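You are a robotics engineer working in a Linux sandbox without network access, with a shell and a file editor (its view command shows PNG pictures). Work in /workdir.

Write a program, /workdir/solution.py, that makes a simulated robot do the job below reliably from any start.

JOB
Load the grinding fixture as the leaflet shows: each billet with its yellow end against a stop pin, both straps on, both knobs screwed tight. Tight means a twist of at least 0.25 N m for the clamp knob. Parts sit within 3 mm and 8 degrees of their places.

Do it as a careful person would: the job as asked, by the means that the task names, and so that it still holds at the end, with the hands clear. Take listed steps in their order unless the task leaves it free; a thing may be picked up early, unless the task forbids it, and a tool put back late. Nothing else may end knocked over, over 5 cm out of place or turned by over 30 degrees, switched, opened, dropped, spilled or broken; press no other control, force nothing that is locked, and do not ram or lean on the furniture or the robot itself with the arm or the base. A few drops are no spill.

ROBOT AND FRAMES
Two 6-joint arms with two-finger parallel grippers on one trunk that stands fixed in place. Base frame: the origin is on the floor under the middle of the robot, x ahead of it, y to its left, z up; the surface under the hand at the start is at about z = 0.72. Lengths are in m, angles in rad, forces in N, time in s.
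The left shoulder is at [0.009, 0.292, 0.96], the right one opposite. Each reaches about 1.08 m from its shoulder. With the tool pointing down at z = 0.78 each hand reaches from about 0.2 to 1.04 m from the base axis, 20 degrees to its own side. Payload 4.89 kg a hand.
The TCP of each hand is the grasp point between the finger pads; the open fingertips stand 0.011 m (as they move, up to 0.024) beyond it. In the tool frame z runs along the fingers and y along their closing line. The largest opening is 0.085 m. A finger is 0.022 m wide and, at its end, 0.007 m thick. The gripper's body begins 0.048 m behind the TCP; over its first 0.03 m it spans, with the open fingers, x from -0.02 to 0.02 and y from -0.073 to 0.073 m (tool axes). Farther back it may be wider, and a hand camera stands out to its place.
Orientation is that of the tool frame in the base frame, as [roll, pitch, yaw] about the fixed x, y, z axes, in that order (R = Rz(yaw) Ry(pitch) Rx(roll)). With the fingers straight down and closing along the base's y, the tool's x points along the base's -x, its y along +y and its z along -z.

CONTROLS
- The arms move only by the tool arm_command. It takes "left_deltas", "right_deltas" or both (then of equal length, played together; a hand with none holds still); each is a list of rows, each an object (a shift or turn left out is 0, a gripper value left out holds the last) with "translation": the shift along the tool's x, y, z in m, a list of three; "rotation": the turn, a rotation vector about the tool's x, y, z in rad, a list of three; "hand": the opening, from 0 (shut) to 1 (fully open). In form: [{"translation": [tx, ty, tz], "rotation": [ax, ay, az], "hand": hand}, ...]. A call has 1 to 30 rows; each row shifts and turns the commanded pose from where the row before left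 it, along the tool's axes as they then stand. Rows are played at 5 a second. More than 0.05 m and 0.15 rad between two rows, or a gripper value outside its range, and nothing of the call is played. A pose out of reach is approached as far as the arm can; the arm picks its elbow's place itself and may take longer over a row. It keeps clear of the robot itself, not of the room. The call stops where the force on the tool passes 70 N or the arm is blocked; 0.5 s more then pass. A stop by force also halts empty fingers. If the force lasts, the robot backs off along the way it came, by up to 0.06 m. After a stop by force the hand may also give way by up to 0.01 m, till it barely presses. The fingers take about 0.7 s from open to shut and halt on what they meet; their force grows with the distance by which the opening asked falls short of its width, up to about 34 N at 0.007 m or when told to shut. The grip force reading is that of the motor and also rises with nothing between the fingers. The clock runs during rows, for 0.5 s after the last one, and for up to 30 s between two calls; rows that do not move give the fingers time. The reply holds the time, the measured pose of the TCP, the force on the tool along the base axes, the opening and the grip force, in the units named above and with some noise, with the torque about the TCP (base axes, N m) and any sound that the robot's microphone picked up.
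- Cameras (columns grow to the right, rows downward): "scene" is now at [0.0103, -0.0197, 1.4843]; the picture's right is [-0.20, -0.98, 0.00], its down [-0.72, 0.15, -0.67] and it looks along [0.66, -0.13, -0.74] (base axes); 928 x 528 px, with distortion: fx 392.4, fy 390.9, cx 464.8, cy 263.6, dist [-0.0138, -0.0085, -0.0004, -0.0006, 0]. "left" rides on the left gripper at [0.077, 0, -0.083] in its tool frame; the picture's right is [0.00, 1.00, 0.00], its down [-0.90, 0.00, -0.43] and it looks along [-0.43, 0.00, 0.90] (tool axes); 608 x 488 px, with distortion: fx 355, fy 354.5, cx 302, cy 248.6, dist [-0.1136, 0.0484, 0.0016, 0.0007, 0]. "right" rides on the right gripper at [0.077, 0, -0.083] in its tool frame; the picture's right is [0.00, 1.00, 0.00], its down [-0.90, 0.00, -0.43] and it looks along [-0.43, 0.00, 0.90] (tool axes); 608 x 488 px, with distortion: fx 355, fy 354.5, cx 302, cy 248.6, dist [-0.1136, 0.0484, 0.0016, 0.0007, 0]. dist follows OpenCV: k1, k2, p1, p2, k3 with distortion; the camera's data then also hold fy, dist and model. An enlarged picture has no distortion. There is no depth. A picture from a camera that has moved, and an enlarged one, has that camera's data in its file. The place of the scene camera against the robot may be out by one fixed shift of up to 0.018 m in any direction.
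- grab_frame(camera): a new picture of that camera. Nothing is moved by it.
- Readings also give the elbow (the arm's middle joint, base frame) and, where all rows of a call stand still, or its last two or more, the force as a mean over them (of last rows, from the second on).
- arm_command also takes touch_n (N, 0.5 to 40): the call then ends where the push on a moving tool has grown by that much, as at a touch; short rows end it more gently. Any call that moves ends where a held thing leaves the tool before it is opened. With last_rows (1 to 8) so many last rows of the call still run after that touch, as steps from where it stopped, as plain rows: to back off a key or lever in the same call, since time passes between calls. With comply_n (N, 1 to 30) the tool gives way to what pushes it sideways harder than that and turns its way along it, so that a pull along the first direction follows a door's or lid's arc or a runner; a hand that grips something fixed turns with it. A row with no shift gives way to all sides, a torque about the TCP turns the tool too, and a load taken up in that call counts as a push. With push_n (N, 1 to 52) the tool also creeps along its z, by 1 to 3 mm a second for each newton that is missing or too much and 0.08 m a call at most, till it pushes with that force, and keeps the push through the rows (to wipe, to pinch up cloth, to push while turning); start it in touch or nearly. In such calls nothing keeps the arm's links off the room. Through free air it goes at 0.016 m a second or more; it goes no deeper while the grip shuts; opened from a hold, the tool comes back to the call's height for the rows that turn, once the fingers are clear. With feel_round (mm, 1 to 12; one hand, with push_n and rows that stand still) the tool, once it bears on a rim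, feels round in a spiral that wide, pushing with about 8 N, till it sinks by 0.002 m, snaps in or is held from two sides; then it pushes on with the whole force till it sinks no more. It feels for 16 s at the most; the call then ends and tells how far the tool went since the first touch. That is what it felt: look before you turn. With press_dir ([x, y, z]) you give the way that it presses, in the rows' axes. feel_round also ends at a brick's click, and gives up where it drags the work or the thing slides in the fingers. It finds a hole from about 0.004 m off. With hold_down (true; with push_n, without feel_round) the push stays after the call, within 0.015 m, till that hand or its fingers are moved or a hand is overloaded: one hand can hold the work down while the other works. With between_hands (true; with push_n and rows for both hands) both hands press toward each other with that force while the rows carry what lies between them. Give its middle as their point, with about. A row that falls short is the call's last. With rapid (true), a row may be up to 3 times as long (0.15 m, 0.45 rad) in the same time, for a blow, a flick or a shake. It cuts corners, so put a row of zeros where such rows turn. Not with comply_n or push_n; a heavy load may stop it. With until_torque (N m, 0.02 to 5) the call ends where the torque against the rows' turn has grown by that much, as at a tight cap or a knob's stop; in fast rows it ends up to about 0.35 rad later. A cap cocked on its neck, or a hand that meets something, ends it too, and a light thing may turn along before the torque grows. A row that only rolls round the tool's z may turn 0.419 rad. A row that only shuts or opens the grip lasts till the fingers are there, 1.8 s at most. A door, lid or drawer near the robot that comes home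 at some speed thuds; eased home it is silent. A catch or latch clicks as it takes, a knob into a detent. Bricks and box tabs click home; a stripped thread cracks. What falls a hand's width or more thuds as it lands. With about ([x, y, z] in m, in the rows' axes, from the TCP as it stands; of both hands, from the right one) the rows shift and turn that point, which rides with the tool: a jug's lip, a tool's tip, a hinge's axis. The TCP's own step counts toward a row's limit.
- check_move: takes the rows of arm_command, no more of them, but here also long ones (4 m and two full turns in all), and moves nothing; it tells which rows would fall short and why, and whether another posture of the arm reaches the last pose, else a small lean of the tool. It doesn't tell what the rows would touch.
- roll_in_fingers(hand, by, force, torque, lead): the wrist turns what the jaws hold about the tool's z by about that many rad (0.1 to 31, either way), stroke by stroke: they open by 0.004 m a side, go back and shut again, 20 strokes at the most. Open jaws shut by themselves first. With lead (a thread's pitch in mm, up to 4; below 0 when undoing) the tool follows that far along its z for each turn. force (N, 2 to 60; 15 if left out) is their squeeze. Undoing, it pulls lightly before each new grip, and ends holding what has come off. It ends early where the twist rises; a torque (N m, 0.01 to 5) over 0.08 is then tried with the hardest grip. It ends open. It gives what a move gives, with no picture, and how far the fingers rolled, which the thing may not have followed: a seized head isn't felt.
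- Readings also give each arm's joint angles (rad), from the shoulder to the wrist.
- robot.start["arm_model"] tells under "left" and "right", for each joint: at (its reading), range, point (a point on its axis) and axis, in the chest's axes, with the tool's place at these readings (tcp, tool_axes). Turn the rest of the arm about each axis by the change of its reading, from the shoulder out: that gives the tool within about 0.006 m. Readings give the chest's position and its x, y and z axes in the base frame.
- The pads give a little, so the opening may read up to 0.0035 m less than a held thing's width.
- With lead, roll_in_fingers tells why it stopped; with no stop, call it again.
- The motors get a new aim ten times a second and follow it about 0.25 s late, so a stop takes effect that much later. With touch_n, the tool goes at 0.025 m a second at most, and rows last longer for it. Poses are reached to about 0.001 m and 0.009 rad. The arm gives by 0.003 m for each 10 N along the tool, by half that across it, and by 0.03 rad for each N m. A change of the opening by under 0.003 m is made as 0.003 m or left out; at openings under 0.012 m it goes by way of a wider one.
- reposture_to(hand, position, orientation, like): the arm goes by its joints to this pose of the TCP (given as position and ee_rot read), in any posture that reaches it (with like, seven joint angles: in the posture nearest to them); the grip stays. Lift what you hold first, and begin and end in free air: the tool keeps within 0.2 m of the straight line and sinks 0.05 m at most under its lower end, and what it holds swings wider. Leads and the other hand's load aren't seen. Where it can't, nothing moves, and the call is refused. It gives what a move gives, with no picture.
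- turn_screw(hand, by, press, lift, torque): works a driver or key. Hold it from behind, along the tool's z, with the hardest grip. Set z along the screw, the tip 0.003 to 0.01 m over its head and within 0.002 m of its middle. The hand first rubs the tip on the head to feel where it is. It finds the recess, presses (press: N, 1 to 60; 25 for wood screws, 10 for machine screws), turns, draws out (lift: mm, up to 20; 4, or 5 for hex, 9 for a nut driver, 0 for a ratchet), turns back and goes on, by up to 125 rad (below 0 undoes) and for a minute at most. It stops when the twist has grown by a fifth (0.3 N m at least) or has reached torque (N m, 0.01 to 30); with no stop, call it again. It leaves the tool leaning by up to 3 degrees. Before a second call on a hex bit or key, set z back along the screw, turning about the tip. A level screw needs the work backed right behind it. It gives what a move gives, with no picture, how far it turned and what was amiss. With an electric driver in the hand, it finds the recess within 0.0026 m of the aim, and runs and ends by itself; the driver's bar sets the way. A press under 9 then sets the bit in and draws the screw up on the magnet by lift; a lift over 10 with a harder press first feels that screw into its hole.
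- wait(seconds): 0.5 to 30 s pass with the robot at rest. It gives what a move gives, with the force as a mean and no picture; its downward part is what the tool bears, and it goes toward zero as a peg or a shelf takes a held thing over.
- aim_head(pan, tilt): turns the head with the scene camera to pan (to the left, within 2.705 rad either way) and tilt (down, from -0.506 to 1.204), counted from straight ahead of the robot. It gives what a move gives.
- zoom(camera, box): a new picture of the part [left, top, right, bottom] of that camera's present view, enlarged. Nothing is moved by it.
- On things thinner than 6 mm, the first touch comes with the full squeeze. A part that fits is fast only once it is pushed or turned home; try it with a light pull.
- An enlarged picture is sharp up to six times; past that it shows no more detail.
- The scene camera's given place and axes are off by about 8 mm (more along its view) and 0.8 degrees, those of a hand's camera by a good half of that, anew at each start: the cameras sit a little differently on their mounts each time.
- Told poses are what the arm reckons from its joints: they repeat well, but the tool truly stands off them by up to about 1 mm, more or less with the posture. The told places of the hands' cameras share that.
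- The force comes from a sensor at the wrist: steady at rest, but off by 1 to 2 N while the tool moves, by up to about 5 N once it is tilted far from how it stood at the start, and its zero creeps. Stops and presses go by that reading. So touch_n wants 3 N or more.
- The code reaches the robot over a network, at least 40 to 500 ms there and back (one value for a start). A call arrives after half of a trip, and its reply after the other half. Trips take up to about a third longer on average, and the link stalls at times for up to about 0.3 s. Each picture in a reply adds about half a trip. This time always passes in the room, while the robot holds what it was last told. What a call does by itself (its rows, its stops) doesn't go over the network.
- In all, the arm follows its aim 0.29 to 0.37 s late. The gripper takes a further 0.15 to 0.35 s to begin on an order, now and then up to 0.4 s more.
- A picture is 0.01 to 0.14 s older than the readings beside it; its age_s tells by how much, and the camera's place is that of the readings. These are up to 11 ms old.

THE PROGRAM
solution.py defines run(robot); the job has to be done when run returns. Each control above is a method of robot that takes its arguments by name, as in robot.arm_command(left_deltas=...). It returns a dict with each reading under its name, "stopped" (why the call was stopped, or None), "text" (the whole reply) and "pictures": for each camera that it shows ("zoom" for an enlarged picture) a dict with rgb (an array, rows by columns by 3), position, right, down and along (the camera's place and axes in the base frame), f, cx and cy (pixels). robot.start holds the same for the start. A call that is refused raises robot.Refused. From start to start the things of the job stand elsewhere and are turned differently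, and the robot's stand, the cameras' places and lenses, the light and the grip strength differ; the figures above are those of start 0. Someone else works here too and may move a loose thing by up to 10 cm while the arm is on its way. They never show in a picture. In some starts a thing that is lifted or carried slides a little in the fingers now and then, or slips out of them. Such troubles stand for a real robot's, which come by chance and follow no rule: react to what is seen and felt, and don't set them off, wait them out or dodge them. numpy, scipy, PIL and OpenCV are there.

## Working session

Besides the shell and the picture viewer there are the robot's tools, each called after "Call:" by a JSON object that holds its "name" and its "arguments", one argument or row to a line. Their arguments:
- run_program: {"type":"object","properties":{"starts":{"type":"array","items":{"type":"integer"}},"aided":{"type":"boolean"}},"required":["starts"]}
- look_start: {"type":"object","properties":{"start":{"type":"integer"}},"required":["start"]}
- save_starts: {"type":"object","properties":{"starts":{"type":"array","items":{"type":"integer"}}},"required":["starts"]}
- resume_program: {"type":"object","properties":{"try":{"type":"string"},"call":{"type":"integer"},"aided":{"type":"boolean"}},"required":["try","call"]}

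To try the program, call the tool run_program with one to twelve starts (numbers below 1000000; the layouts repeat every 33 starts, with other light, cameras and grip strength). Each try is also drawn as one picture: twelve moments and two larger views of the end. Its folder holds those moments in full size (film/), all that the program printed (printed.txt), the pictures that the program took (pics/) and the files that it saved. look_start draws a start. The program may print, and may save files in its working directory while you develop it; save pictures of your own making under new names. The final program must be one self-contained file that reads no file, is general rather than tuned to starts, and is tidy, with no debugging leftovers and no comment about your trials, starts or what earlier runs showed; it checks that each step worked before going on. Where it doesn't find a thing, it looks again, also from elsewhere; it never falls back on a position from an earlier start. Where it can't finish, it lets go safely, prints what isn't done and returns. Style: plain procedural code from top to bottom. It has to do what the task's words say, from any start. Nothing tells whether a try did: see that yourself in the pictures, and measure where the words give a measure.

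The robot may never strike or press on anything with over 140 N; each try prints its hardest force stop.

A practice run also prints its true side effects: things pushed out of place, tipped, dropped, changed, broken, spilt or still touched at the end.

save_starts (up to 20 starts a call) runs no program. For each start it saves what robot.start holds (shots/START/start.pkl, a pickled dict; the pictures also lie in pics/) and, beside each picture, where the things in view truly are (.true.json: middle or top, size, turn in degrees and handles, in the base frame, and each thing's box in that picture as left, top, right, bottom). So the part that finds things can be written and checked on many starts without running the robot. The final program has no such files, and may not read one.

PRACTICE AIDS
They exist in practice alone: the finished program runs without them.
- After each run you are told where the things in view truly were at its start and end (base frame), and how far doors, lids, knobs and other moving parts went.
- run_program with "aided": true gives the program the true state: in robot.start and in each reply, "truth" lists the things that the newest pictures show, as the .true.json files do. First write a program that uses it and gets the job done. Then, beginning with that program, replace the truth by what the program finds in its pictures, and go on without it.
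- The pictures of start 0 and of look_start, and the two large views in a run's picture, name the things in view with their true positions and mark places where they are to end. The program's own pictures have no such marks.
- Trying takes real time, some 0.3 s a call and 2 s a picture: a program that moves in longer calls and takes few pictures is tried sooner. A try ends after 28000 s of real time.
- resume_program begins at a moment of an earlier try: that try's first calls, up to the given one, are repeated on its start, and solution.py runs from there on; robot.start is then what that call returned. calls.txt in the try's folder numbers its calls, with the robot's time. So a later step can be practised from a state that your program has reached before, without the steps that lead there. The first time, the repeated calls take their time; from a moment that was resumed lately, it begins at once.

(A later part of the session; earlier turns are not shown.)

Call:
{"name": "run_program", "arguments": {
  "starts": [0,2,19,9,4,12],
  "aided": true
}}

```text
start 0: the program ran to its end; ended at 444 s after 249 calls; force stops 0; side effects: none; picture: runs/012_start0/film.png
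truly, at the start (base frame, m): stop pin middle [0.699, -0.323, 0.745], turned -135.0 degrees; short billet middle [0.885, 0.214, 0.736], turned -30.0 degrees; stop pin middle [0.668, -0.354, 0.745], turned -135.0 degrees; short billet middle [0.901, 0.1, 0.736], turned -121.0 degrees; stop pin middle [0.637, -0.385, 0.745], turned -135.0 degrees; short billet middle [1.06, 0.082, 0.736], turned 26.0 degrees; stop pin middle [0.573, -0.428, 0.741], turned -132.0 degrees; short billet middle [0.986, 0.047, 0.736], turned -164.0 degrees; clamp strap middle [0.561, -0.247, 0.73], turned -124.0 degrees; clamp strap middle [0.579, -0.313, 0.73], turned -129.0 degrees; clamp knob middle [0.631, -0.079, 0.733], turned -87.0 degrees; clamp knob middle [0.517, -0.192, 0.733], turned 156.0 degrees
truly, at the end (base frame, m): stop pin middle [0.699, -0.323, 0.745], turned -135.0 degrees; short billet middle [0.885, 0.214, 0.736], turned -30.0 degrees; stop pin middle [0.668, -0.354, 0.745], turned -135.0 degrees; short billet middle [0.901, 0.1, 0.736], turned -121.0 degrees; stop pin middle [0.637, -0.385, 0.745], turned -135.0 degrees; short billet middle [1.06, 0.082, 0.736], turned 26.0 degrees; stop pin middle [0.573, -0.428, 0.741], turned -132.0 degrees; short billet middle [0.986, 0.047, 0.736], turned -164.0 degrees; clamp strap middle [0.561, -0.247, 0.73], turned -124.0 degrees; clamp strap middle [0.579, -0.313, 0.73], turned -129.0 degrees; clamp knob middle [0.631, -0.079, 0.733], turned -87.0 degrees; clamp knob middle [0.517, -0.192, 0.733], turned 156.0 degrees; leaflet middle [0.997, -0.302, 0.853], turned -133.0 degrees
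Trying again: no grip was found on a stop pin
Trying again: no grip was found on a stop pin
Trying again: no grip was found on a stop pin
Trying again: no grip was found on a stop pin
Trying again: no grip was found on a stop pin
Trying again: no grip was found on a stop pin
Trying again: no grip was found on a stop pin
Trying again: no grip was found on a stop pin
Trying again: no grip was found on a stop pin
Trying again: no grip was found on a stop pin
Trying again: no grip was found on a stop pin
Trying again: no grip was found on a stop pin
Trying again: no grip was found on a stop pin
Trying again: no grip was found on a stop pin
Trying again: no grip was found on a stop pin
Trying again: no grip was found on a stop pin
Trying again: no grip was found on a stop pin
Trying again: no grip was found on a stop pin
Trying again: no grip was found on a stop pin
Trying again: no grip was found on a stop pin
Stopped: not every stop pin is in its place. Not done: stop pins, billets, straps, knobs
end sim 444 real 776 calls 249

start 2: the program ran to its end; ended at 422 s after 249 calls; force stops 0; side effects: none; picture: runs/012_start2/film.png
truly, at the start (base frame, m): stop pin middle [0.735, -0.217, 0.745], turned -135.0 degrees; short billet middle [0.825, 0.248, 0.736], turned -14.0 degrees; stop pin middle [0.704, -0.248, 0.745], turned -135.0 degrees; short billet middle [0.787, 0.154, 0.736], turned -128.0 degrees; stop pin middle [0.672, -0.279, 0.745], turned -135.0 degrees; short billet middle [1.01, 0.201, 0.736], turned 52.0 degrees; stop pin middle [0.649, -0.41, 0.741], turned -118.0 degrees; short billet middle [1.043, 0.025, 0.736], turned -168.0 degrees; clamp strap middle [0.586, -0.095, 0.73], turned 101.0 degrees; clamp strap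 middle [0.624, -0.24, 0.73], turned -128.0 degrees; clamp knob middle [0.642, 0.044, 0.733], turned 89.0 degrees; clamp knob middle [0.531, -0.185, 0.733], turned 76.0 degrees
truly, at the end (base frame, m): stop pin middle [0.735, -0.217, 0.745], turned -135.0 degrees; short billet middle [0.825, 0.248, 0.736], turned -14.0 degrees; stop pin middle [0.704, -0.248, 0.745], turned -135.0 degrees; short billet middle [0.787, 0.154, 0.736], turned -128.0 degrees; stop pin middle [0.672, -0.279, 0.745], turned -135.0 degrees; short billet middle [1.01, 0.201, 0.736], turned 52.0 degrees; stop pin middle [0.649, -0.41, 0.741], turned -118.0 degrees; short billet middle [1.043, 0.025, 0.736], turned -168.0 degrees; clamp strap middle [0.586, -0.095, 0.73], turned 101.0 degrees; clamp strap middle [0.624, -0.24, 0.73], turned -128.0 degrees; clamp knob middle [0.642, 0.044, 0.733], turned 89.0 degrees; clamp knob middle [0.531, -0.185, 0.733], turned 76.0 degrees; leaflet middle [1.014, -0.261, 0.853], turned -134.0 degrees
Trying again: no grip was found on a stop pin
Trying again: no grip was found on a stop pin
Trying again: no grip was found on a stop pin
Trying again: no grip was found on a stop pin
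solution.py:1301: RuntimeWarning: invalid value encountered in arccos
  T('PLAN',None if p is None else (p.arm,p.part.kind.name,fx(p.part.pose[:3,3]),'->',p.place,fx(p.target[:3,3]),'cost %.1f'%p.cost,'tilt %.0f'%np.degrees(np.arccos(-p.pick[2,2])),'skew %.0f'%np.degrees(angle_between(p.grip.pose,p.grip.settled)),'open %.3f'%p.grip.opening,'stretch %.3f'%arm_state(p.arm,p.pick).stretch))
Trying again: no grip was found on a stop pin
Trying again: no grip was found on a stop pin
Trying again: no grip was found on a stop pin
Trying again: no grip was found on a stop pin
Trying again: no grip was found on a stop pin
Trying again: no grip was found on a stop pin
Trying again: no grip was found on a stop pin
Trying again: no grip was found on a stop pin
Trying again: no grip was found on a stop pin
Trying again: no grip was found on a stop pin
Trying again: no grip was found on a stop pin
Trying again: no grip was found on a stop pin
Trying again: no grip was found on a stop pin
Trying again: no grip was found on a stop pin
Trying again: no grip was found on a stop pin
Trying again: no grip was found on a stop pin
Stopped: not every stop pin is in its place. Not done: stop pins, billets, straps, knobs
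end sim 422 real 767 calls 249

start 19: the program ran to its end; ended at 543 s after 261 calls; force stops 0; side effects: none; picture: runs/012_start19/film.png
truly, at the start (base frame, m): stop pin middle [0.77, -0.111, 0.745], turned -135.0 degrees; short billet middle [0.955, 0.437, 0.736], turned -110.0 degrees; stop pin middle [0.739, -0.142, 0.745], turned -135.0 degrees; short billet middle [0.903, 0.333, 0.736], turned -122.0 degrees; stop pin middle [0.708, -0.173, 0.745], turned -135.0 degrees; short billet middle [1.103, 0.251, 0.736], turned 22.0 degrees; stop pin middle [0.622, -0.11, 0.741], turned -28.0 degrees; short billet middle [1.036, 0.077, 0.736], turned -143.0 degrees; clamp strap middle [0.617, -0.028, 0.73], turned -112.0 degrees; clamp strap middle [0.702, -0.094, 0.73], turned -145.0 degrees; clamp knob middle [0.621, 0.125, 0.733], turned 141.0 degrees; clamp knob middle [0.536, 0.026, 0.733], turned 65.0 degrees
truly, at the end (base frame, m): stop pin middle [0.798, -0.004, 0.747], turned -112.0 degrees; short billet middle [0.955, 0.437, 0.736], turned -110.0 degrees; stop pin middle [0.82, 0.056, 0.746], turned 43.0 degrees; short billet middle [0.903, 0.333, 0.736], turned -122.0 degrees; stop pin middle [0.708, -0.173, 0.745], turned -135.0 degrees; short billet middle [1.103, 0.251, 0.736], turned 22.0 degrees; stop pin middle [0.622, -0.11, 0.741], turned -28.0 degrees; short billet middle [1.036, 0.077, 0.736], turned -143.0 degrees; clamp strap middle [0.617, -0.028, 0.73], turned -112.0 degrees; clamp strap middle [0.702, -0.094, 0.73], turned -145.0 degrees; clamp knob middle [0.621, 0.125, 0.733], turned 141.0 degrees; clamp knob middle [0.536, 0.026, 0.733], turned 65.0 degrees; leaflet middle [1.031, -0.204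, 0.853], turned -136.0 degrees
Trying again: no grip was found on a stop pin
Trying again: no grip was found on a stop pin
Trying again: no grip was found on a stop pin
Trying again: no grip was found on a stop pin
Trying again: no grip was found on a stop pin
Trying again: no grip was found on a stop pin
Trying again: no grip was found on a stop pin
Trying again: no grip was found on a stop pin
Trying again: no grip was found on a stop pin
solution.py:1301: RuntimeWarning: invalid value encountered in arccos
  T('PLAN',None if p is None else (p.arm,p.part.kind.name,fx(p.part.pose[:3,3]),'->',p.place,fx(p.target[:3,3]),'cost %.1f'%p.cost,'tilt %.0f'%np.degrees(np.arccos(-p.pick[2,2])),'skew %.0f'%np.degrees(angle_between(p.grip.pose,p.grip.settled)),'open %.3f'%p.grip.opening,'stretch %.3f'%arm_state(p.arm,p.pick).stretch))
Trying again: no grip was found on a stop pin
Trying again: no grip was found on a stop pin
Trying again: no grip was found on a stop pin
Trying again: no grip was found on a stop pin
Trying again: no grip was found on a stop pin
Trying again: no grip was found on a stop pin
Trying again: no grip was found on a stop pin
Trying again: no grip was found on a stop pin
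Trying again: no grip was found on a stop pin
Stopped: not every stop pin is in its place. Not done: stop pins, billets, straps, knobs
end sim 543 real 879 calls 261

start 9: the program ran to its end; ended at 471 s after 249 calls; force stops 0; side effects: none; picture: runs/012_start9/film.png
truly, at the start (base frame, m): stop pin middle [0.873, -0.084, 0.745], turned -90.0 degrees; short billet middle [0.688, 0.474, 0.736], turned -74.0 degrees; stop pin middle [0.873, -0.128, 0.745], turned -90.0 degrees; short billet middle [0.639, 0.211, 0.736], turned -125.0 degrees; stop pin middle [0.873, -0.172, 0.745], turned -90.0 degrees; short billet middle [0.81, 0.424, 0.736], turned 93.0 degrees; stop pin middle [0.873, -0.216, 0.745], turned -90.0 degrees; short billet middle [0.912, 0.264, 0.736], turned 154.0 degrees; clamp strap middle [0.712, -0.017, 0.73], turned -71.0 degrees; clamp strap middle [0.748, -0.175, 0.73], turned -89.0 degrees; clamp knob middle [0.627, -0.055, 0.733], turned 30.0 degrees; clamp knob middle [0.588, -0.145, 0.733], turned -60.0 degrees
truly, at the end (base frame, m): stop pin middle [0.873, -0.084, 0.745], turned -90.0 degrees; short billet middle [0.688, 0.474, 0.736], turned -74.0 degrees; stop pin middle [0.873, -0.128, 0.745], turned -90.0 degrees; short billet middle [0.639, 0.211, 0.736], turned -125.0 degrees; stop pin middle [0.873, -0.172, 0.745], turned -90.0 degrees; short billet middle [0.81, 0.424, 0.736], turned 93.0 degrees; stop pin middle [0.873, -0.216, 0.745], turned -90.0 degrees; short billet middle [0.912, 0.264, 0.736], turned 154.0 degrees; clamp strap middle [0.712, -0.017, 0.73], turned -71.0 degrees; clamp strap middle [0.748, -0.175, 0.73], turned -89.0 degrees; clamp knob middle [0.627, -0.055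, 0.733], turned 30.0 degrees; clamp knob middle [0.588, -0.145, 0.733], turned -60.0 degrees; leaflet middle [1.071, 0.158, 0.853], turned -89.0 degrees; finger nut middle [0.658, 0.655, 0.727], turned -90.0 degrees
Trying again: no grip was found on a stop pin
Trying again: no grip was found on a stop pin
Trying again: no grip was found on a stop pin
Trying again: no grip was found on a stop pin
solution.py:1301: RuntimeWarning: invalid value encountered in arccos
  T('PLAN',None if p is None else (p.arm,p.part.kind.name,fx(p.part.pose[:3,3]),'->',p.place,fx(p.target[:3,3]),'cost %.1f'%p.cost,'tilt %.0f'%np.degrees(np.arccos(-p.pick[2,2])),'skew %.0f'%np.degrees(angle_between(p.grip.pose,p.grip.settled)),'open %.3f'%p.grip.opening,'stretch %.3f'%arm_state(p.arm,p.pick).stretch))
Trying again: no grip was found on a stop pin
Trying again: no grip was found on a stop pin
Trying again: no grip was found on a stop pin
Trying again: no grip was found on a stop pin
Trying again: no grip was found on a stop pin
Trying again: no grip was found on a stop pin
Trying again: no grip was found on a stop pin
Trying again: no grip was found on a stop pin
Trying again: no grip was found on a stop pin
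Trying again: no grip was found on a stop pin
Trying again: no grip was found on a stop pin
Trying again: no grip was found on a stop pin
Trying again: no grip was found on a stop pin
Trying again: no grip was found on a stop pin
Trying again: no grip was found on a stop pin
Trying again: no grip was found on a stop pin
Stopped: not every stop pin is in its place. Not done: stop pins, billets, straps, knobs
end sim 471 real 825 calls 249

start 4: the program ran to its end; ended at 481 s after 246 calls; force stops 0; side effects: none; picture: runs/012_start4/film.png
truly, at the start (base frame, m): stop pin middle [0.735, -0.076, 0.745], turned -135.0 degrees; short billet middle [0.928, 0.426, 0.736], turned 66.0 degrees; stop pin middle [0.674, -0.095, 0.741], turned -156.0 degrees; short billet middle [0.843, 0.286, 0.736], turned -151.0 degrees; stop pin middle [0.672, -0.138, 0.745], turned -135.0 degrees; short billet middle [1.067, 0.316, 0.736], turned 59.0 degrees; stop pin middle [0.641, -0.169, 0.745], turned -135.0 degrees; short billet middle [1.07, 0.209, 0.736], turned -114.0 degrees; clamp strap middle [0.627, 0.064, 0.73], turned -102.0 degrees; clamp strap middle [0.597, -0.073, 0.73], turned 14.0 degrees; clamp knob middle [0.731, 0.207, 0.733], turned 172.0 degrees; clamp knob middle [0.534, 0.006, 0.733], turned -153.0 degrees
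truly, at the end (base frame, m): stop pin middle [0.826, 0.079, 0.746], turned -84.0 degrees; short billet middle [0.928, 0.426, 0.736], turned 66.0 degrees; stop pin middle [0.674, -0.095, 0.741], turned -156.0 degrees; short billet middle [0.843, 0.286, 0.736], turned -151.0 degrees; stop pin middle [0.763, 0.032, 0.747], turned -150.0 degrees; short billet middle [1.067, 0.316, 0.736], turned 59.0 degrees; stop pin middle [0.902, 0.17, 0.747], turned -102.0 degrees; short billet middle [1.07, 0.209, 0.736], turned -114.0 degrees; clamp strap middle [0.627, 0.064, 0.73], turned -102.0 degrees; clamp strap middle [0.597, -0.073, 0.73], turned 14.0 degrees; clamp knob middle [0.731, 0.207, 0.733], turned 172.0 degrees; clamp knob middle [0.534, 0.006, 0.733], turned -153.0 degrees; leaflet middle [0.963, -0.06, 0.853], turned -140.0 degrees
Trying again: no grip was found on a stop pin
Trying again: no grip was found on a stop pin
Trying again: no grip was found on a stop pin
Trying again: no grip was found on a stop pin
Trying again: no grip was found on a stop pin
Trying again: no grip was found on a stop pin
Trying again: no grip was found on a stop pin
Trying again: no grip was found on a stop pin
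solution.py:1301: RuntimeWarning: invalid value encountered in arccos
  T('PLAN',None if p is None else (p.arm,p.part.kind.name,fx(p.part.pose[:3,3]),'->',p.place,fx(p.target[:3,3]),'cost %.1f'%p.cost,'tilt %.0f'%np.degrees(np.arccos(-p.pick[2,2])),'skew %.0f'%np.degrees(angle_between(p.grip.pose,p.grip.settled)),'open %.3f'%p.grip.opening,'stretch %.3f'%arm_state(p.arm,p.pick).stretch))
Trying again: no grip was found on a stop pin
Trying again: no grip was found on a stop pin
Trying again: no grip was found on a stop pin
Trying again: no grip was found on a stop pin
Trying again: no grip was found on a stop pin
Trying again: no grip was found on a stop pin
Trying again: no grip was found on a stop pin
Trying again: no grip was found on a stop pin
Trying again: no grip was found on a stop pin
Stopped: not every stop pin is in its place. Not done: stop pins, billets, straps, knobs
end sim 481 real 830 calls 246

start 12: the program ran to its end; ended at 569 s after 269 calls; force stops 0; side effects: none; picture: runs/012_start12/film.png
truly, at the start (base frame, m): stop pin middle [0.873, -0.084, 0.745], turned -90.0 degrees; short billet middle [0.628, 0.446, 0.736], turned -120.0 degrees; stop pin middle [0.873, -0.128, 0.745], turned -90.0 degrees; short billet middle [0.633, 0.255, 0.736], turned -73.0 degrees; stop pin middle [0.873, -0.172, 0.745], turned -90.0 degrees; short billet middle [0.729, 0.402, 0.736], turned 80.0 degrees; stop pin middle [0.873, -0.216, 0.745], turned -90.0 degrees; short billet middle [0.928, 0.298, 0.736], turned -93.0 degrees; clamp strap middle [0.663, -0.088, 0.73], turned 86.0 degrees; clamp strap middle [0.717, -0.105, 0.73], turned -102.0 degrees; clamp knob middle [0.654, 0.005, 0.733], turned -169.0 degrees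; clamp knob middle [0.671, -0.28, 0.733], turned -144.0 degrees
truly, at the end (base frame, m): stop pin middle [0.873, -0.084, 0.745], turned -90.0 degrees; short billet middle [0.628, 0.446, 0.736], turned -120.0 degrees; stop pin middle [0.873, -0.128, 0.745], turned -90.0 degrees; short billet middle [0.633, 0.255, 0.736], turned -73.0 degrees; stop pin middle [0.817, 0.076, 0.747], turned -11.0 degrees; short billet middle [0.729, 0.402, 0.736], turned 80.0 degrees; stop pin middle [0.817, 0.012, 0.747], turned 3.0 degrees; short billet middle [0.928, 0.298, 0.736], turned -93.0 degrees; clamp strap middle [0.663, -0.088, 0.73], turned 86.0 degrees; clamp strap middle [0.717, -0.105, 0.73], turned -102.0 degrees; clamp knob middle [0.654, 0.005, 0.733], turned -169.0 degrees; clamp knob middle [0.671, -0.28, 0.733], turned -144.0 degrees; leaflet middle [1.09, 0.126, 0.853], turned -87.0 degrees
Trying again: no grip was found on a stop pin
Trying again: no grip was found on a stop pin
Trying again: no grip was found on a stop pin
Trying again: no grip was found on a stop pin
Trying again: no grip was found on a stop pin
Trying again: no grip was found on a stop pin
Trying again: no grip was found on a stop pin
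Trying again: no grip was found on a stop pin
Trying again: no grip was found on a stop pin
Trying again: no grip was found on a stop pin
Trying again: no grip was found on a stop pin
Trying again: no grip was found on a stop pin
Trying again: no grip was found on a stop pin
Trying again: no grip was found on a stop pin
Trying again: no grip was found on a stop pin
Trying again: no grip was found on a stop pin
Trying again: no grip was found on a stop pin
Trying again: no grip was found on a stop pin
Stopped: not every stop pin is in its place. Not done: stop pins, billets, straps, knobs
end sim 568 real 864 calls 269
```

```bash
cd /workdir/runs; sed -n '/SETUP/,$p' 012_start0/trace.txt | head -30 | cut -c1-220; echo; grep -n -B6 -A22 "hold" 012_start4/trace.txt | head -120 | cut -c1-240
```

```text
   57.4 SETUP [0.7733, -0.1217, 0.7205] [0.7724, -0.1208, 0.7207] [-2.3482, -2.3518]
   57.4   #31 zoom[15] scene survey
   57.4   #32 zoom[16] scene survey
   57.4 SURVEY stop pin filled [] parts 12 loose 
           stop pin [0.3569, 0.077, 0.0205] z1.00 sh 1.00 sc 0.81 err [4.8, -2.0, 0.0] yaw -132.0/-14 tilt 0/0 
           stop pin [0.2816, 0.0918, 0.0245] z1.00 sh 1.00 sc 0.78 err [4.1, -1.8, 0.0] yaw -135.0/23 tilt 0/0 
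           stop pin [0.2373, 0.0922, 0.0245] z1.00 sh 1.00 sc 0.80 err [4.5, -1.5, 0.0] yaw -135.0/-22 tilt 0/0 
           stop pin [0.1932, 0.0924, 0.0245] z1.00 sh 1.00 sc 0.79 err [4.6, -1.2, -0.0] yaw -135.0/-19 tilt 0/0
   57.4 PLAN ('right', 'stop pin', [0.2373, 0.0922, 0.0245], '->', 0, [-0.098, 0.0356, 0.027], 'cost 0.1', 'tilt 0', 'skew 0', 'open 0.030', 'stretch 0.504')
   57.4   #33 arm_ r 12  [0.2377, 0.0918, 0.1215] F [-0.4, 0.9, 0.3] w 0.0299  
   66.4   #34 zoom[17] right measure
   66.4   measure stop pin [0.2386, 0.09, 0.0245] z1.00 sh 0.99 sc 0.00 err [2.0, -0.9, 0.0] yaw -135.0/32 tilt 0/0 moved 0.0025
   66.4 PLAN ('right', 'stop pin', [0.2386, 0.09, 0.0245], '->', 0, [-0.098, 0.0356, 0.027], 'cost 0.2', 'tilt 0', 'skew 0', 'open 0.030', 'stretch 0.502')
   66.4   #35 arm_ r 3  [0.2388, 0.0896, 0.122] F [-0.5, 0.4, 0.6] w 0.0299  
   68.3   #36 zoom[18] right measure
   68.3   measure stop pin [0.2384, 0.0903, 0.0245] z1.00 sh 1.00 sc 0.00 err [2.4, -1.0, 0.0] yaw -135.0/77 tilt 0/0 moved 0.0004
   68.3 PLAN ('right', 'stop pin', [0.2384, 0.0903, 0.0245], '->', 0, [-0.098, 0.0356, 0.027], 'cost 0.2', 'tilt 0', 'skew 0', 'open 0.030', 'stretch 0.502')
   68.3   #37 arm_ r 3  [0.2388, 0.0896, 0.122] F [-0.7, 0.3, 0.4] w 0.0299  
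   70.3   #38 zoom[19] right measure
   70.3   measure stop pin [0.2387, 0.0903, 0.0245] z1.00 sh 1.00 sc 0.00 err [2.1, -1.2, 0.0] yaw -135.0/121 tilt 0/0 moved 0.0003
   70.3 PLAN ('right', 'stop pin', [0.2387, 0.0903, 0.0245], '->', 0, [-0.098, 0.0356, 0.027], 'cost 0.2', 'tilt 0', 'skew 0', 'open 0.030', 'stretch 0.502')
   70.3 TROUBLE in reach_for no grip was found on a stop pin
   70.3   #39 arm_ r 1  [0.2388, 0.0896, 0.122] F [-0.5, 0.3, 0.7] w 0.0421  
   72.2   #40 arm_ r 4  [0.2388, 0.0897, 0.1665] F [-0.7, 0.8, -0.4] w 0.0421  
   73.9   #41 arm_ r 12  [0.5308, -0.0717, 0.3292] F [0.1, 0.5, 0.1] w 0.0421  
   77.2   #42 zoom[20] scene survey
   77.2   #43 zoom[21] scene survey
   77.2 SURVEY stop pin filled [] parts 12 loose 
           stop pin [0.3569, 0.0772, 0.0205] z1.00 sh 1.00 sc 0.81 err [4.9, -2.2, -0.0] yaw -132.0/15 tilt 0/0 
           stop pin [0.2816, 0.0919, 0.0245] z1.00 sh 1.00 sc 0.79 err [4.2, -1.9, 0.0] yaw -135.0/22 tilt 0/0 

41-   64.3   measure stop pin [0.3273, 0.0917, 0.025] z1.00 sh 0.94 sc 0.00 err [-0.0, -0.9, 0.0] yaw -135.0/-18 tilt 0/0 moved 0.0019
42-   64.3   #35 arm_ l 1  [0.3268, 0.0919, 0.082] F [-0.2, 0.3, 0.0] w 0.0304  
43-   65.7   #36 arm_ l 8 {'touch_n': 4.0} [0.3266, 0.0916, 0.052] F [0.3, 0.2, -0.6] w 0.0304  
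44-   68.1   #37 arm_ l 1  [0.3266, 0.0916, 0.0519] F [0.5, 0.3, -0.6] w 0.0116  
45-   69.7   #38 arm_ l 5  [0.3268, 0.0918, 0.112] F [0.3, 0.1, -0.6] w 0.0116  
46-   71.6   #39 arm_ l 20  [-0.0968, 0.0361, 0.0814] F [0.1, 0.5, -0.9] w 0.0116  
47:   76.4   #40 zoom[18] left measure_hold
48:   76.4   hold stop pin [-0.0996, 0.04, 0.0471] z1.00 sh 1.00 sc 0.00 err [5.2, -0.4, -6.9] yaw -102.0/15 tilt 0/5 vs hold [-0.0047, -0.0007, 0.0074] 4.9 deg
49-   76.4   #41 arm_ l 1  [-0.092, 0.0306, 0.0887] F [-0.4, 1.0, -0.8] w 0.0116  
50-   77.7   #42 arm_ l 1  [-0.092, 0.0307, 0.0791] F [0.1, 0.7, -0.6] w 0.0116  
51-   78.8   #43 arm_ l 6 {'touch_n': 4.0} [-0.092, 0.0306, 0.068] F [-0.2, 0.4, -0.2] w 0.0116 stopped in row 5 (left hand): the force on the tool changed by as much as was asked; the commanded pose now li 
52-   80.5   #44 arm_ l 3 {'push_n': 9} [-0.0942, 0.0336, 0.0542] F [-0.2, 0.5, 1.5] w 0.0116 stopped in row 3 (left hand): it sank and bears again, or is held from two sides; the commanded pose is now th ['the left tool went since the firs
53-   86.6   lower True height -0.0067 xy [-0.0027, 0.0028, -0.0067]
54-   86.6   #45 arm_ l 1  [-0.0942, 0.0336, 0.0542] F [-0.3, 0.5, 0.0] w 0.0235  
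55-   88.2   #46 arm_ l 3  [-0.0913, 0.03, 0.0984] F [0.1, 0.3, -0.5] w 0.0235  
56-   89.6   #47 arm_ l 19  [0.0239, -0.5518, 0.3293] F [0.3, 0.1, -0.3] w 0.0235  
57-   94.3   #48 zoom[19] scene survey
58-   94.3   place 0 stop pin [-0.0979, 0.0358, 0.0279] z1.00 sh 1.00 sc 0.86 err [0.1, 0.3, 1.0] yaw -102.0/-88 tilt 0/0 off [0.0001, 0.0002, 0.0009] True
59-   94.3   #49 zoom[20] scene survey
60-   94.3 SURVEY stop pin filled [0] parts 12 loose 
61-           stop pin [0.25, 0.0629, 0.021] z1.00 sh 1.00 sc 0.82 err [1.2, 0.1, -0.0] yaw -156.0/14 tilt 0/0 
62-           stop pin [0.2814, 0.0913, 0.025] z1.00 sh 1.00 sc 0.79 err [1.1, 0.9, -0.0] yaw -135.0/-18 tilt 0/0 
63-           stop pin [0.1928, 0.0921, 0.025] z1.00 sh 1.00 sc 0.82 err [1.3, 1.0, -0.0] yaw -135.0/45 tilt 0/0
64-   94.3 PLAN ('left', 'stop pin', [0.2814, 0.0913, 0.025], '->', 2, [0.0356, 0.0364, 0.0271], 'cost 0.1', 'tilt 0', 'skew 0', 'open 0.030', 'stretch 0.720')
65-   94.3   #50 arm_ l 21  [0.2818, 0.0912, 0.1195] F [0.1, 0.0, -0.7] w 0.0304  
66-  103.2   #51 zoom[21] left measure
67-  103.2   measure stop pin [0.2834, 0.0917, 0.025] z1.00 sh 0.92 sc 0.00 err [-0.0, -0.9, -0.0] yaw -135.0/-3 tilt 0/0 moved 0.0021
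68-  103.2 PLAN ('left', 'stop pin', [0.2834, 0.0917, 0.025], '->', 2, [0.0356, 0.0364, 0.0271], 'cost 0.1', 'tilt 0', 'skew 0', 'open 0.030', 'stretch 0.720')
69-  103.2   #52 arm_ l 3  [0.2827, 0.0912, 0.1216] F [0.2, 0.0, -0.6] w 0.0304  
70-  105.2   #53 zoom[22] left measure
--
119-  148.4   measure stop pin [0.1954, 0.0917, 0.025] z1.00 sh 0.99 sc 0.00 err [-0.8, -0.6, 0.0] yaw -135.0/91 tilt 0/0 moved 0.0002
120-  148.4   #76 arm_ l 2  [0.1955, 0.0918, 0.0818] F [0.3, 0.1, -0.1] w 0.0304  
121-  149.9   #77 arm_ l 8 {'touch_n': 4.0} [0.1947, 0.092, 0.0518] F [-0.2, 0.1, -0.5] w 0.0304  
122-  152.3   #78 arm_ l 1  [0.1948, 0.092, 0.052] F [-0.1, -0.1, -0.2] w 0.0116  
123-  153.8   #79 arm_ l 3  [0.1953, 0.0924, 0.0822] F [-0.1, 0.1, -1.3] w 0.0116  
124-  155.2   #80 arm_ l 8  [0.0358, 0.0366, 0.082] F [0.0, -0.2, -0.3] w 0.0116  
125:  157.6   #81 zoom[33] left measure_hold
126:  157.6   hold stop pin [0.0298, 0.043, 0.042] z0.99 sh 0.98 sc 0.00 err [8.9, -1.1, -13.0] yaw -106.0/120 tilt 0/9 vs hold [-0.0086, -0.0002, 0.0132] 8.8 deg
127-  157.6   #82 arm_ l 2  [0.0461, 0.0258, 0.0937] F [0.2, 0.2, -1.2] w 0.0116  
128-  159.2   #83 arm_ l 1  [0.0461, 0.0257, 0.0843] F [0.4, 0.5, -0.3] w 0.0116  
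129-  160.3   #84 arm_ l 6 {'touch_n': 4.0} [0.0457, 0.0263, 0.0681] F [0.5, 0.7, 0.8] w 0.0116 stopped in row 6 (left hand): the force on the tool changed by as much as was asked; the commanded pose now li 
130-  162.3   lower True height 0.0028 xy [-0.0001, 0.0005, 0.0028]
131-  162.3   #85 arm_ l 1  [0.0458, 0.0262, 0.068] F [0.3, 1.0, 0.1] w 0.0235  
132-  163.7   #86 arm_ l 3  [0.051, 0.0211, 0.1125] F [0.3, 0.5, -0.8] w 0.0235  
133-  165.2   #87 arm_ l 18  [0.0249, -0.5523, 0.3285] F [0.0, 0.2, -0.6] w 0.0235  
134-  169.7   #88 zoom[34] scene survey
135-  169.7   place 0 stop pin [-0.0979, 0.0358, 0.0279] z1.00 sh 0.98 sc 0.85 err [0.1, 0.3, 1.0] yaw -102.0/-89 tilt 0/0 off [0.0001, 0.0002, 0.0009] True
136-  169.7   place 2 stop pin [0.034, 0.0357, 0.0389] z1.00 sh 0.86 sc 0.77 err [-17.3, -1.9, 12.9] yaw -84.0/176 tilt 90/0 off [0.0, 0.0001, 0.0119] False
137-  169.7   #89 zoom[35] scene survey
138-  169.7 SURVEY stop pin filled [0] parts 12 loose 
139-           stop pin [0.034, 0.0357, 0.0389] z1.00 sh 0.86 sc 0.77 err [-17.3, -1.9, 12.9] yaw -84.0/176 tilt 90/0 
140-           stop pin [0.25, 0.0631, 0.021] z1.00 sh 1.00 sc 0.82 err [1.4, 0.0, -0.0] yaw -156.0/44 tilt 0/0 
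141-           stop pin [0.2813, 0.0914, 0.025] z1.00 sh 1.00 sc 0.78 err [1.3, 0.8, -0.0] yaw -135.0/-21 tilt 0/0
142-  169.7 PLAN ('left', 'stop pin', [0.034, 0.0357, 0.0389], '->', 2, [0.0356, 0.0364, 0.0271], 'cost 0.1', 'tilt 0', 'skew 0', 'open 0.030', 'stretch 0.716')
143-  169.7   #90 arm_ l 18  [0.0328, 0.0346, 0.1348] F [0.0, -0.1, -0.1] w 0.0304  
144-  178.4   #91 zoom[36] left measure
145-  178.4   measure stop pin [0.0226, 0.0466, 0.026] z0.00 sh 1.00 sc 0.86 err [-1.5, -1.5, 0.0] yaw -84.0/6 tilt 90/90 moved 0.0205
146-  178.4 PLAN None
147-  178.4 TROUBLE in reach_for no grip was found on a stop pin
148-  178.4   #92 arm_ l 1  [0.0329, 0.0346, 0.1349] F [0.2, 0.0, -0.2] w 0.0423  
--
358-  349.0   measure stop pin [0.2818, 0.0912, 0.025] z1.00 sh 1.00 sc 0.00 err [0.8, 0.7, 0.0] yaw -135.0/-26 tilt 0/0 moved 0.0004
359-  349.0   #185 arm_ r 2  [0.2817, 0.091, 0.082] F [0.2, -0.3, 0.5] w 0.0299  
360-  350.6   #186 arm_ r 8 {'touch_n': 4.0} [0.2816, 0.0909, 0.0519] F [-0.1, -0.2, 0.3] w 0.0299  
361-  353.0   #187 arm_ r 1  [0.2816, 0.0909, 0.0518] F [0.0, -0.3, 0.4] w 0.0119  
362-  354.6   #188 arm_ r 4  [0.2819, 0.0909, 0.1015] F [0.2, 0.3, -0.7] w 0.0119  
363-  356.3   #189 arm_ r 9  [0.0982, 0.0355, 0.0821] F [0.2, -0.2, 0.1] w 0.0119  
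364:  358.9   #190 zoom[79] right measure_hold
365:  358.9   hold stop pin [0.0905, 0.0349, 0.0459] z0.99 sh 1.00 sc 0.00 err [5.2, 5.8, -9.1] yaw -154.0/-45 tilt 0/9 vs hold [-0.0076, 0.0004, 0.0094] 9.0 deg
366-  358.9   #191 arm_ r 2  [0.1118, 0.0355, 0.0905] F [0.6, -0.1, -0.4] w 0.0119  
367-  360.4   #192 arm_ r 1  [0.1107, 0.0361, 0.0809] F [-0.3, 0.0, 0.1] w 0.0119  
368-  361.5   #193 arm_ r 6 {'touch_n': 4.0} [0.1106, 0.036, 0.0682] F [-0.3, -0.4, 1.4] w 0.0119 stopped in row 6 (right hand): the force on the tool changed by as much as was asked; the commanded pose now l 
369-  363.4   #194 arm_ r 3 {'push_n': 9} [0.1051, 0.0357, 0.0577] F [1.6, 1.2, 1.1] w 0.0119 stopped in row 3 (right hand): it sank and bears again, or is held from two sides; the commanded pose is now t ['the right tool went since the fir
370-  372.1   lower True height -0.0039 xy [-0.0061, -0.0003, -0.0039]
371-  372.1   #195 arm_ r 1  [0.1052, 0.0356, 0.0577] F [0.6, -0.1, 0.2] w 0.0244  
372-  373.5   #196 arm_ r 4  [0.1129, 0.036, 0.1019] F [0.2, 0.0, -0.1] w 0.0244  
373-  375.2   #197 arm_ r 19  [0.7318, 0.083, 0.3282] F [0.9, 0.4, 0.0] w 0.0244  
374-  379.8   #198 zoom[80] scene survey
375-  379.8   place 0 stop pin [-0.0979, 0.0359, 0.0279] z1.00 sh 0.98 sc 0.86 err [0.1, 0.2, 0.9] yaw -102.0/-89 tilt 0/0 off [0.0001, 0.0003, 0.0009] True
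376-  379.8   place 2 stop pin [0.034, 0.0356, 0.039] z1.00 sh 0.86 sc 0.77 err [-17.3, -1.9, 13.0] yaw -84.0/-178 tilt 90/0 off [0.0, 0.0, 0.012] False
377-  379.8   place 3 stop pin [0.0978, 0.0355, 0.0276] z1.00 sh 1.00 sc 0.85 err [0.5, 0.1, 0.6] yaw -150.0/148 tilt 0/0 off [-0.0002, -0.0001, 0.0006] True
378-  379.8   #199 zoom[81] scene survey
379-  379.8 SURVEY stop pin filled [0, 3] parts 12 loose 
380-           stop pin [0.034, 0.0356, 0.039] z1.00 sh 0.86 sc 0.77 err [-17.3, -1.9, 13.0] yaw -84.0/-178 tilt 90/0 
381-           stop pin [0.2501, 0.063, 0.021] z1.00 sh 1.00 sc 0.82 err [1.2, 0.0, 0.0] yaw -156.0/42 tilt 0/0
382-  379.8 PLAN ('left', 'stop pin', [0.2501, 0.063, 0.021], '->', 1, [-0.0324, 0.0365, 0.0271], 'cost 0.5', 'tilt 0', 'skew 0', 'open 0.030', 'stretch 0.693')
383-  379.8   #200 arm_ l 20  [0.2498, 0.0627, 0.1163] F [-0.4, 0.3, -0.4] w 0.0304  
384-  388.1   #201 zoom[82] left measure
385-  388.1   measure stop pin [0.2522, 0.063, 0.021] z1.00 sh 1.00 sc 0.00 err [-0.2, -1.5, 0.0] yaw -156.0/-3 tilt 0/0 moved 0.0021
386-  388.1 PLAN ('left', 'stop pin', [0.2522, 0.063, 0.021], '->', 1, [-0.0324, 0.0365, 0.0271], 'cost 0.5', 'tilt 0', 'skew 0', 'open 0.030', 'stretch 0.693')
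387-  388.1   #202 arm_ l 3  [0.2522, 0.063, 0.1184] F [0.0, -0.2, -0.6] w 0.0304  
```

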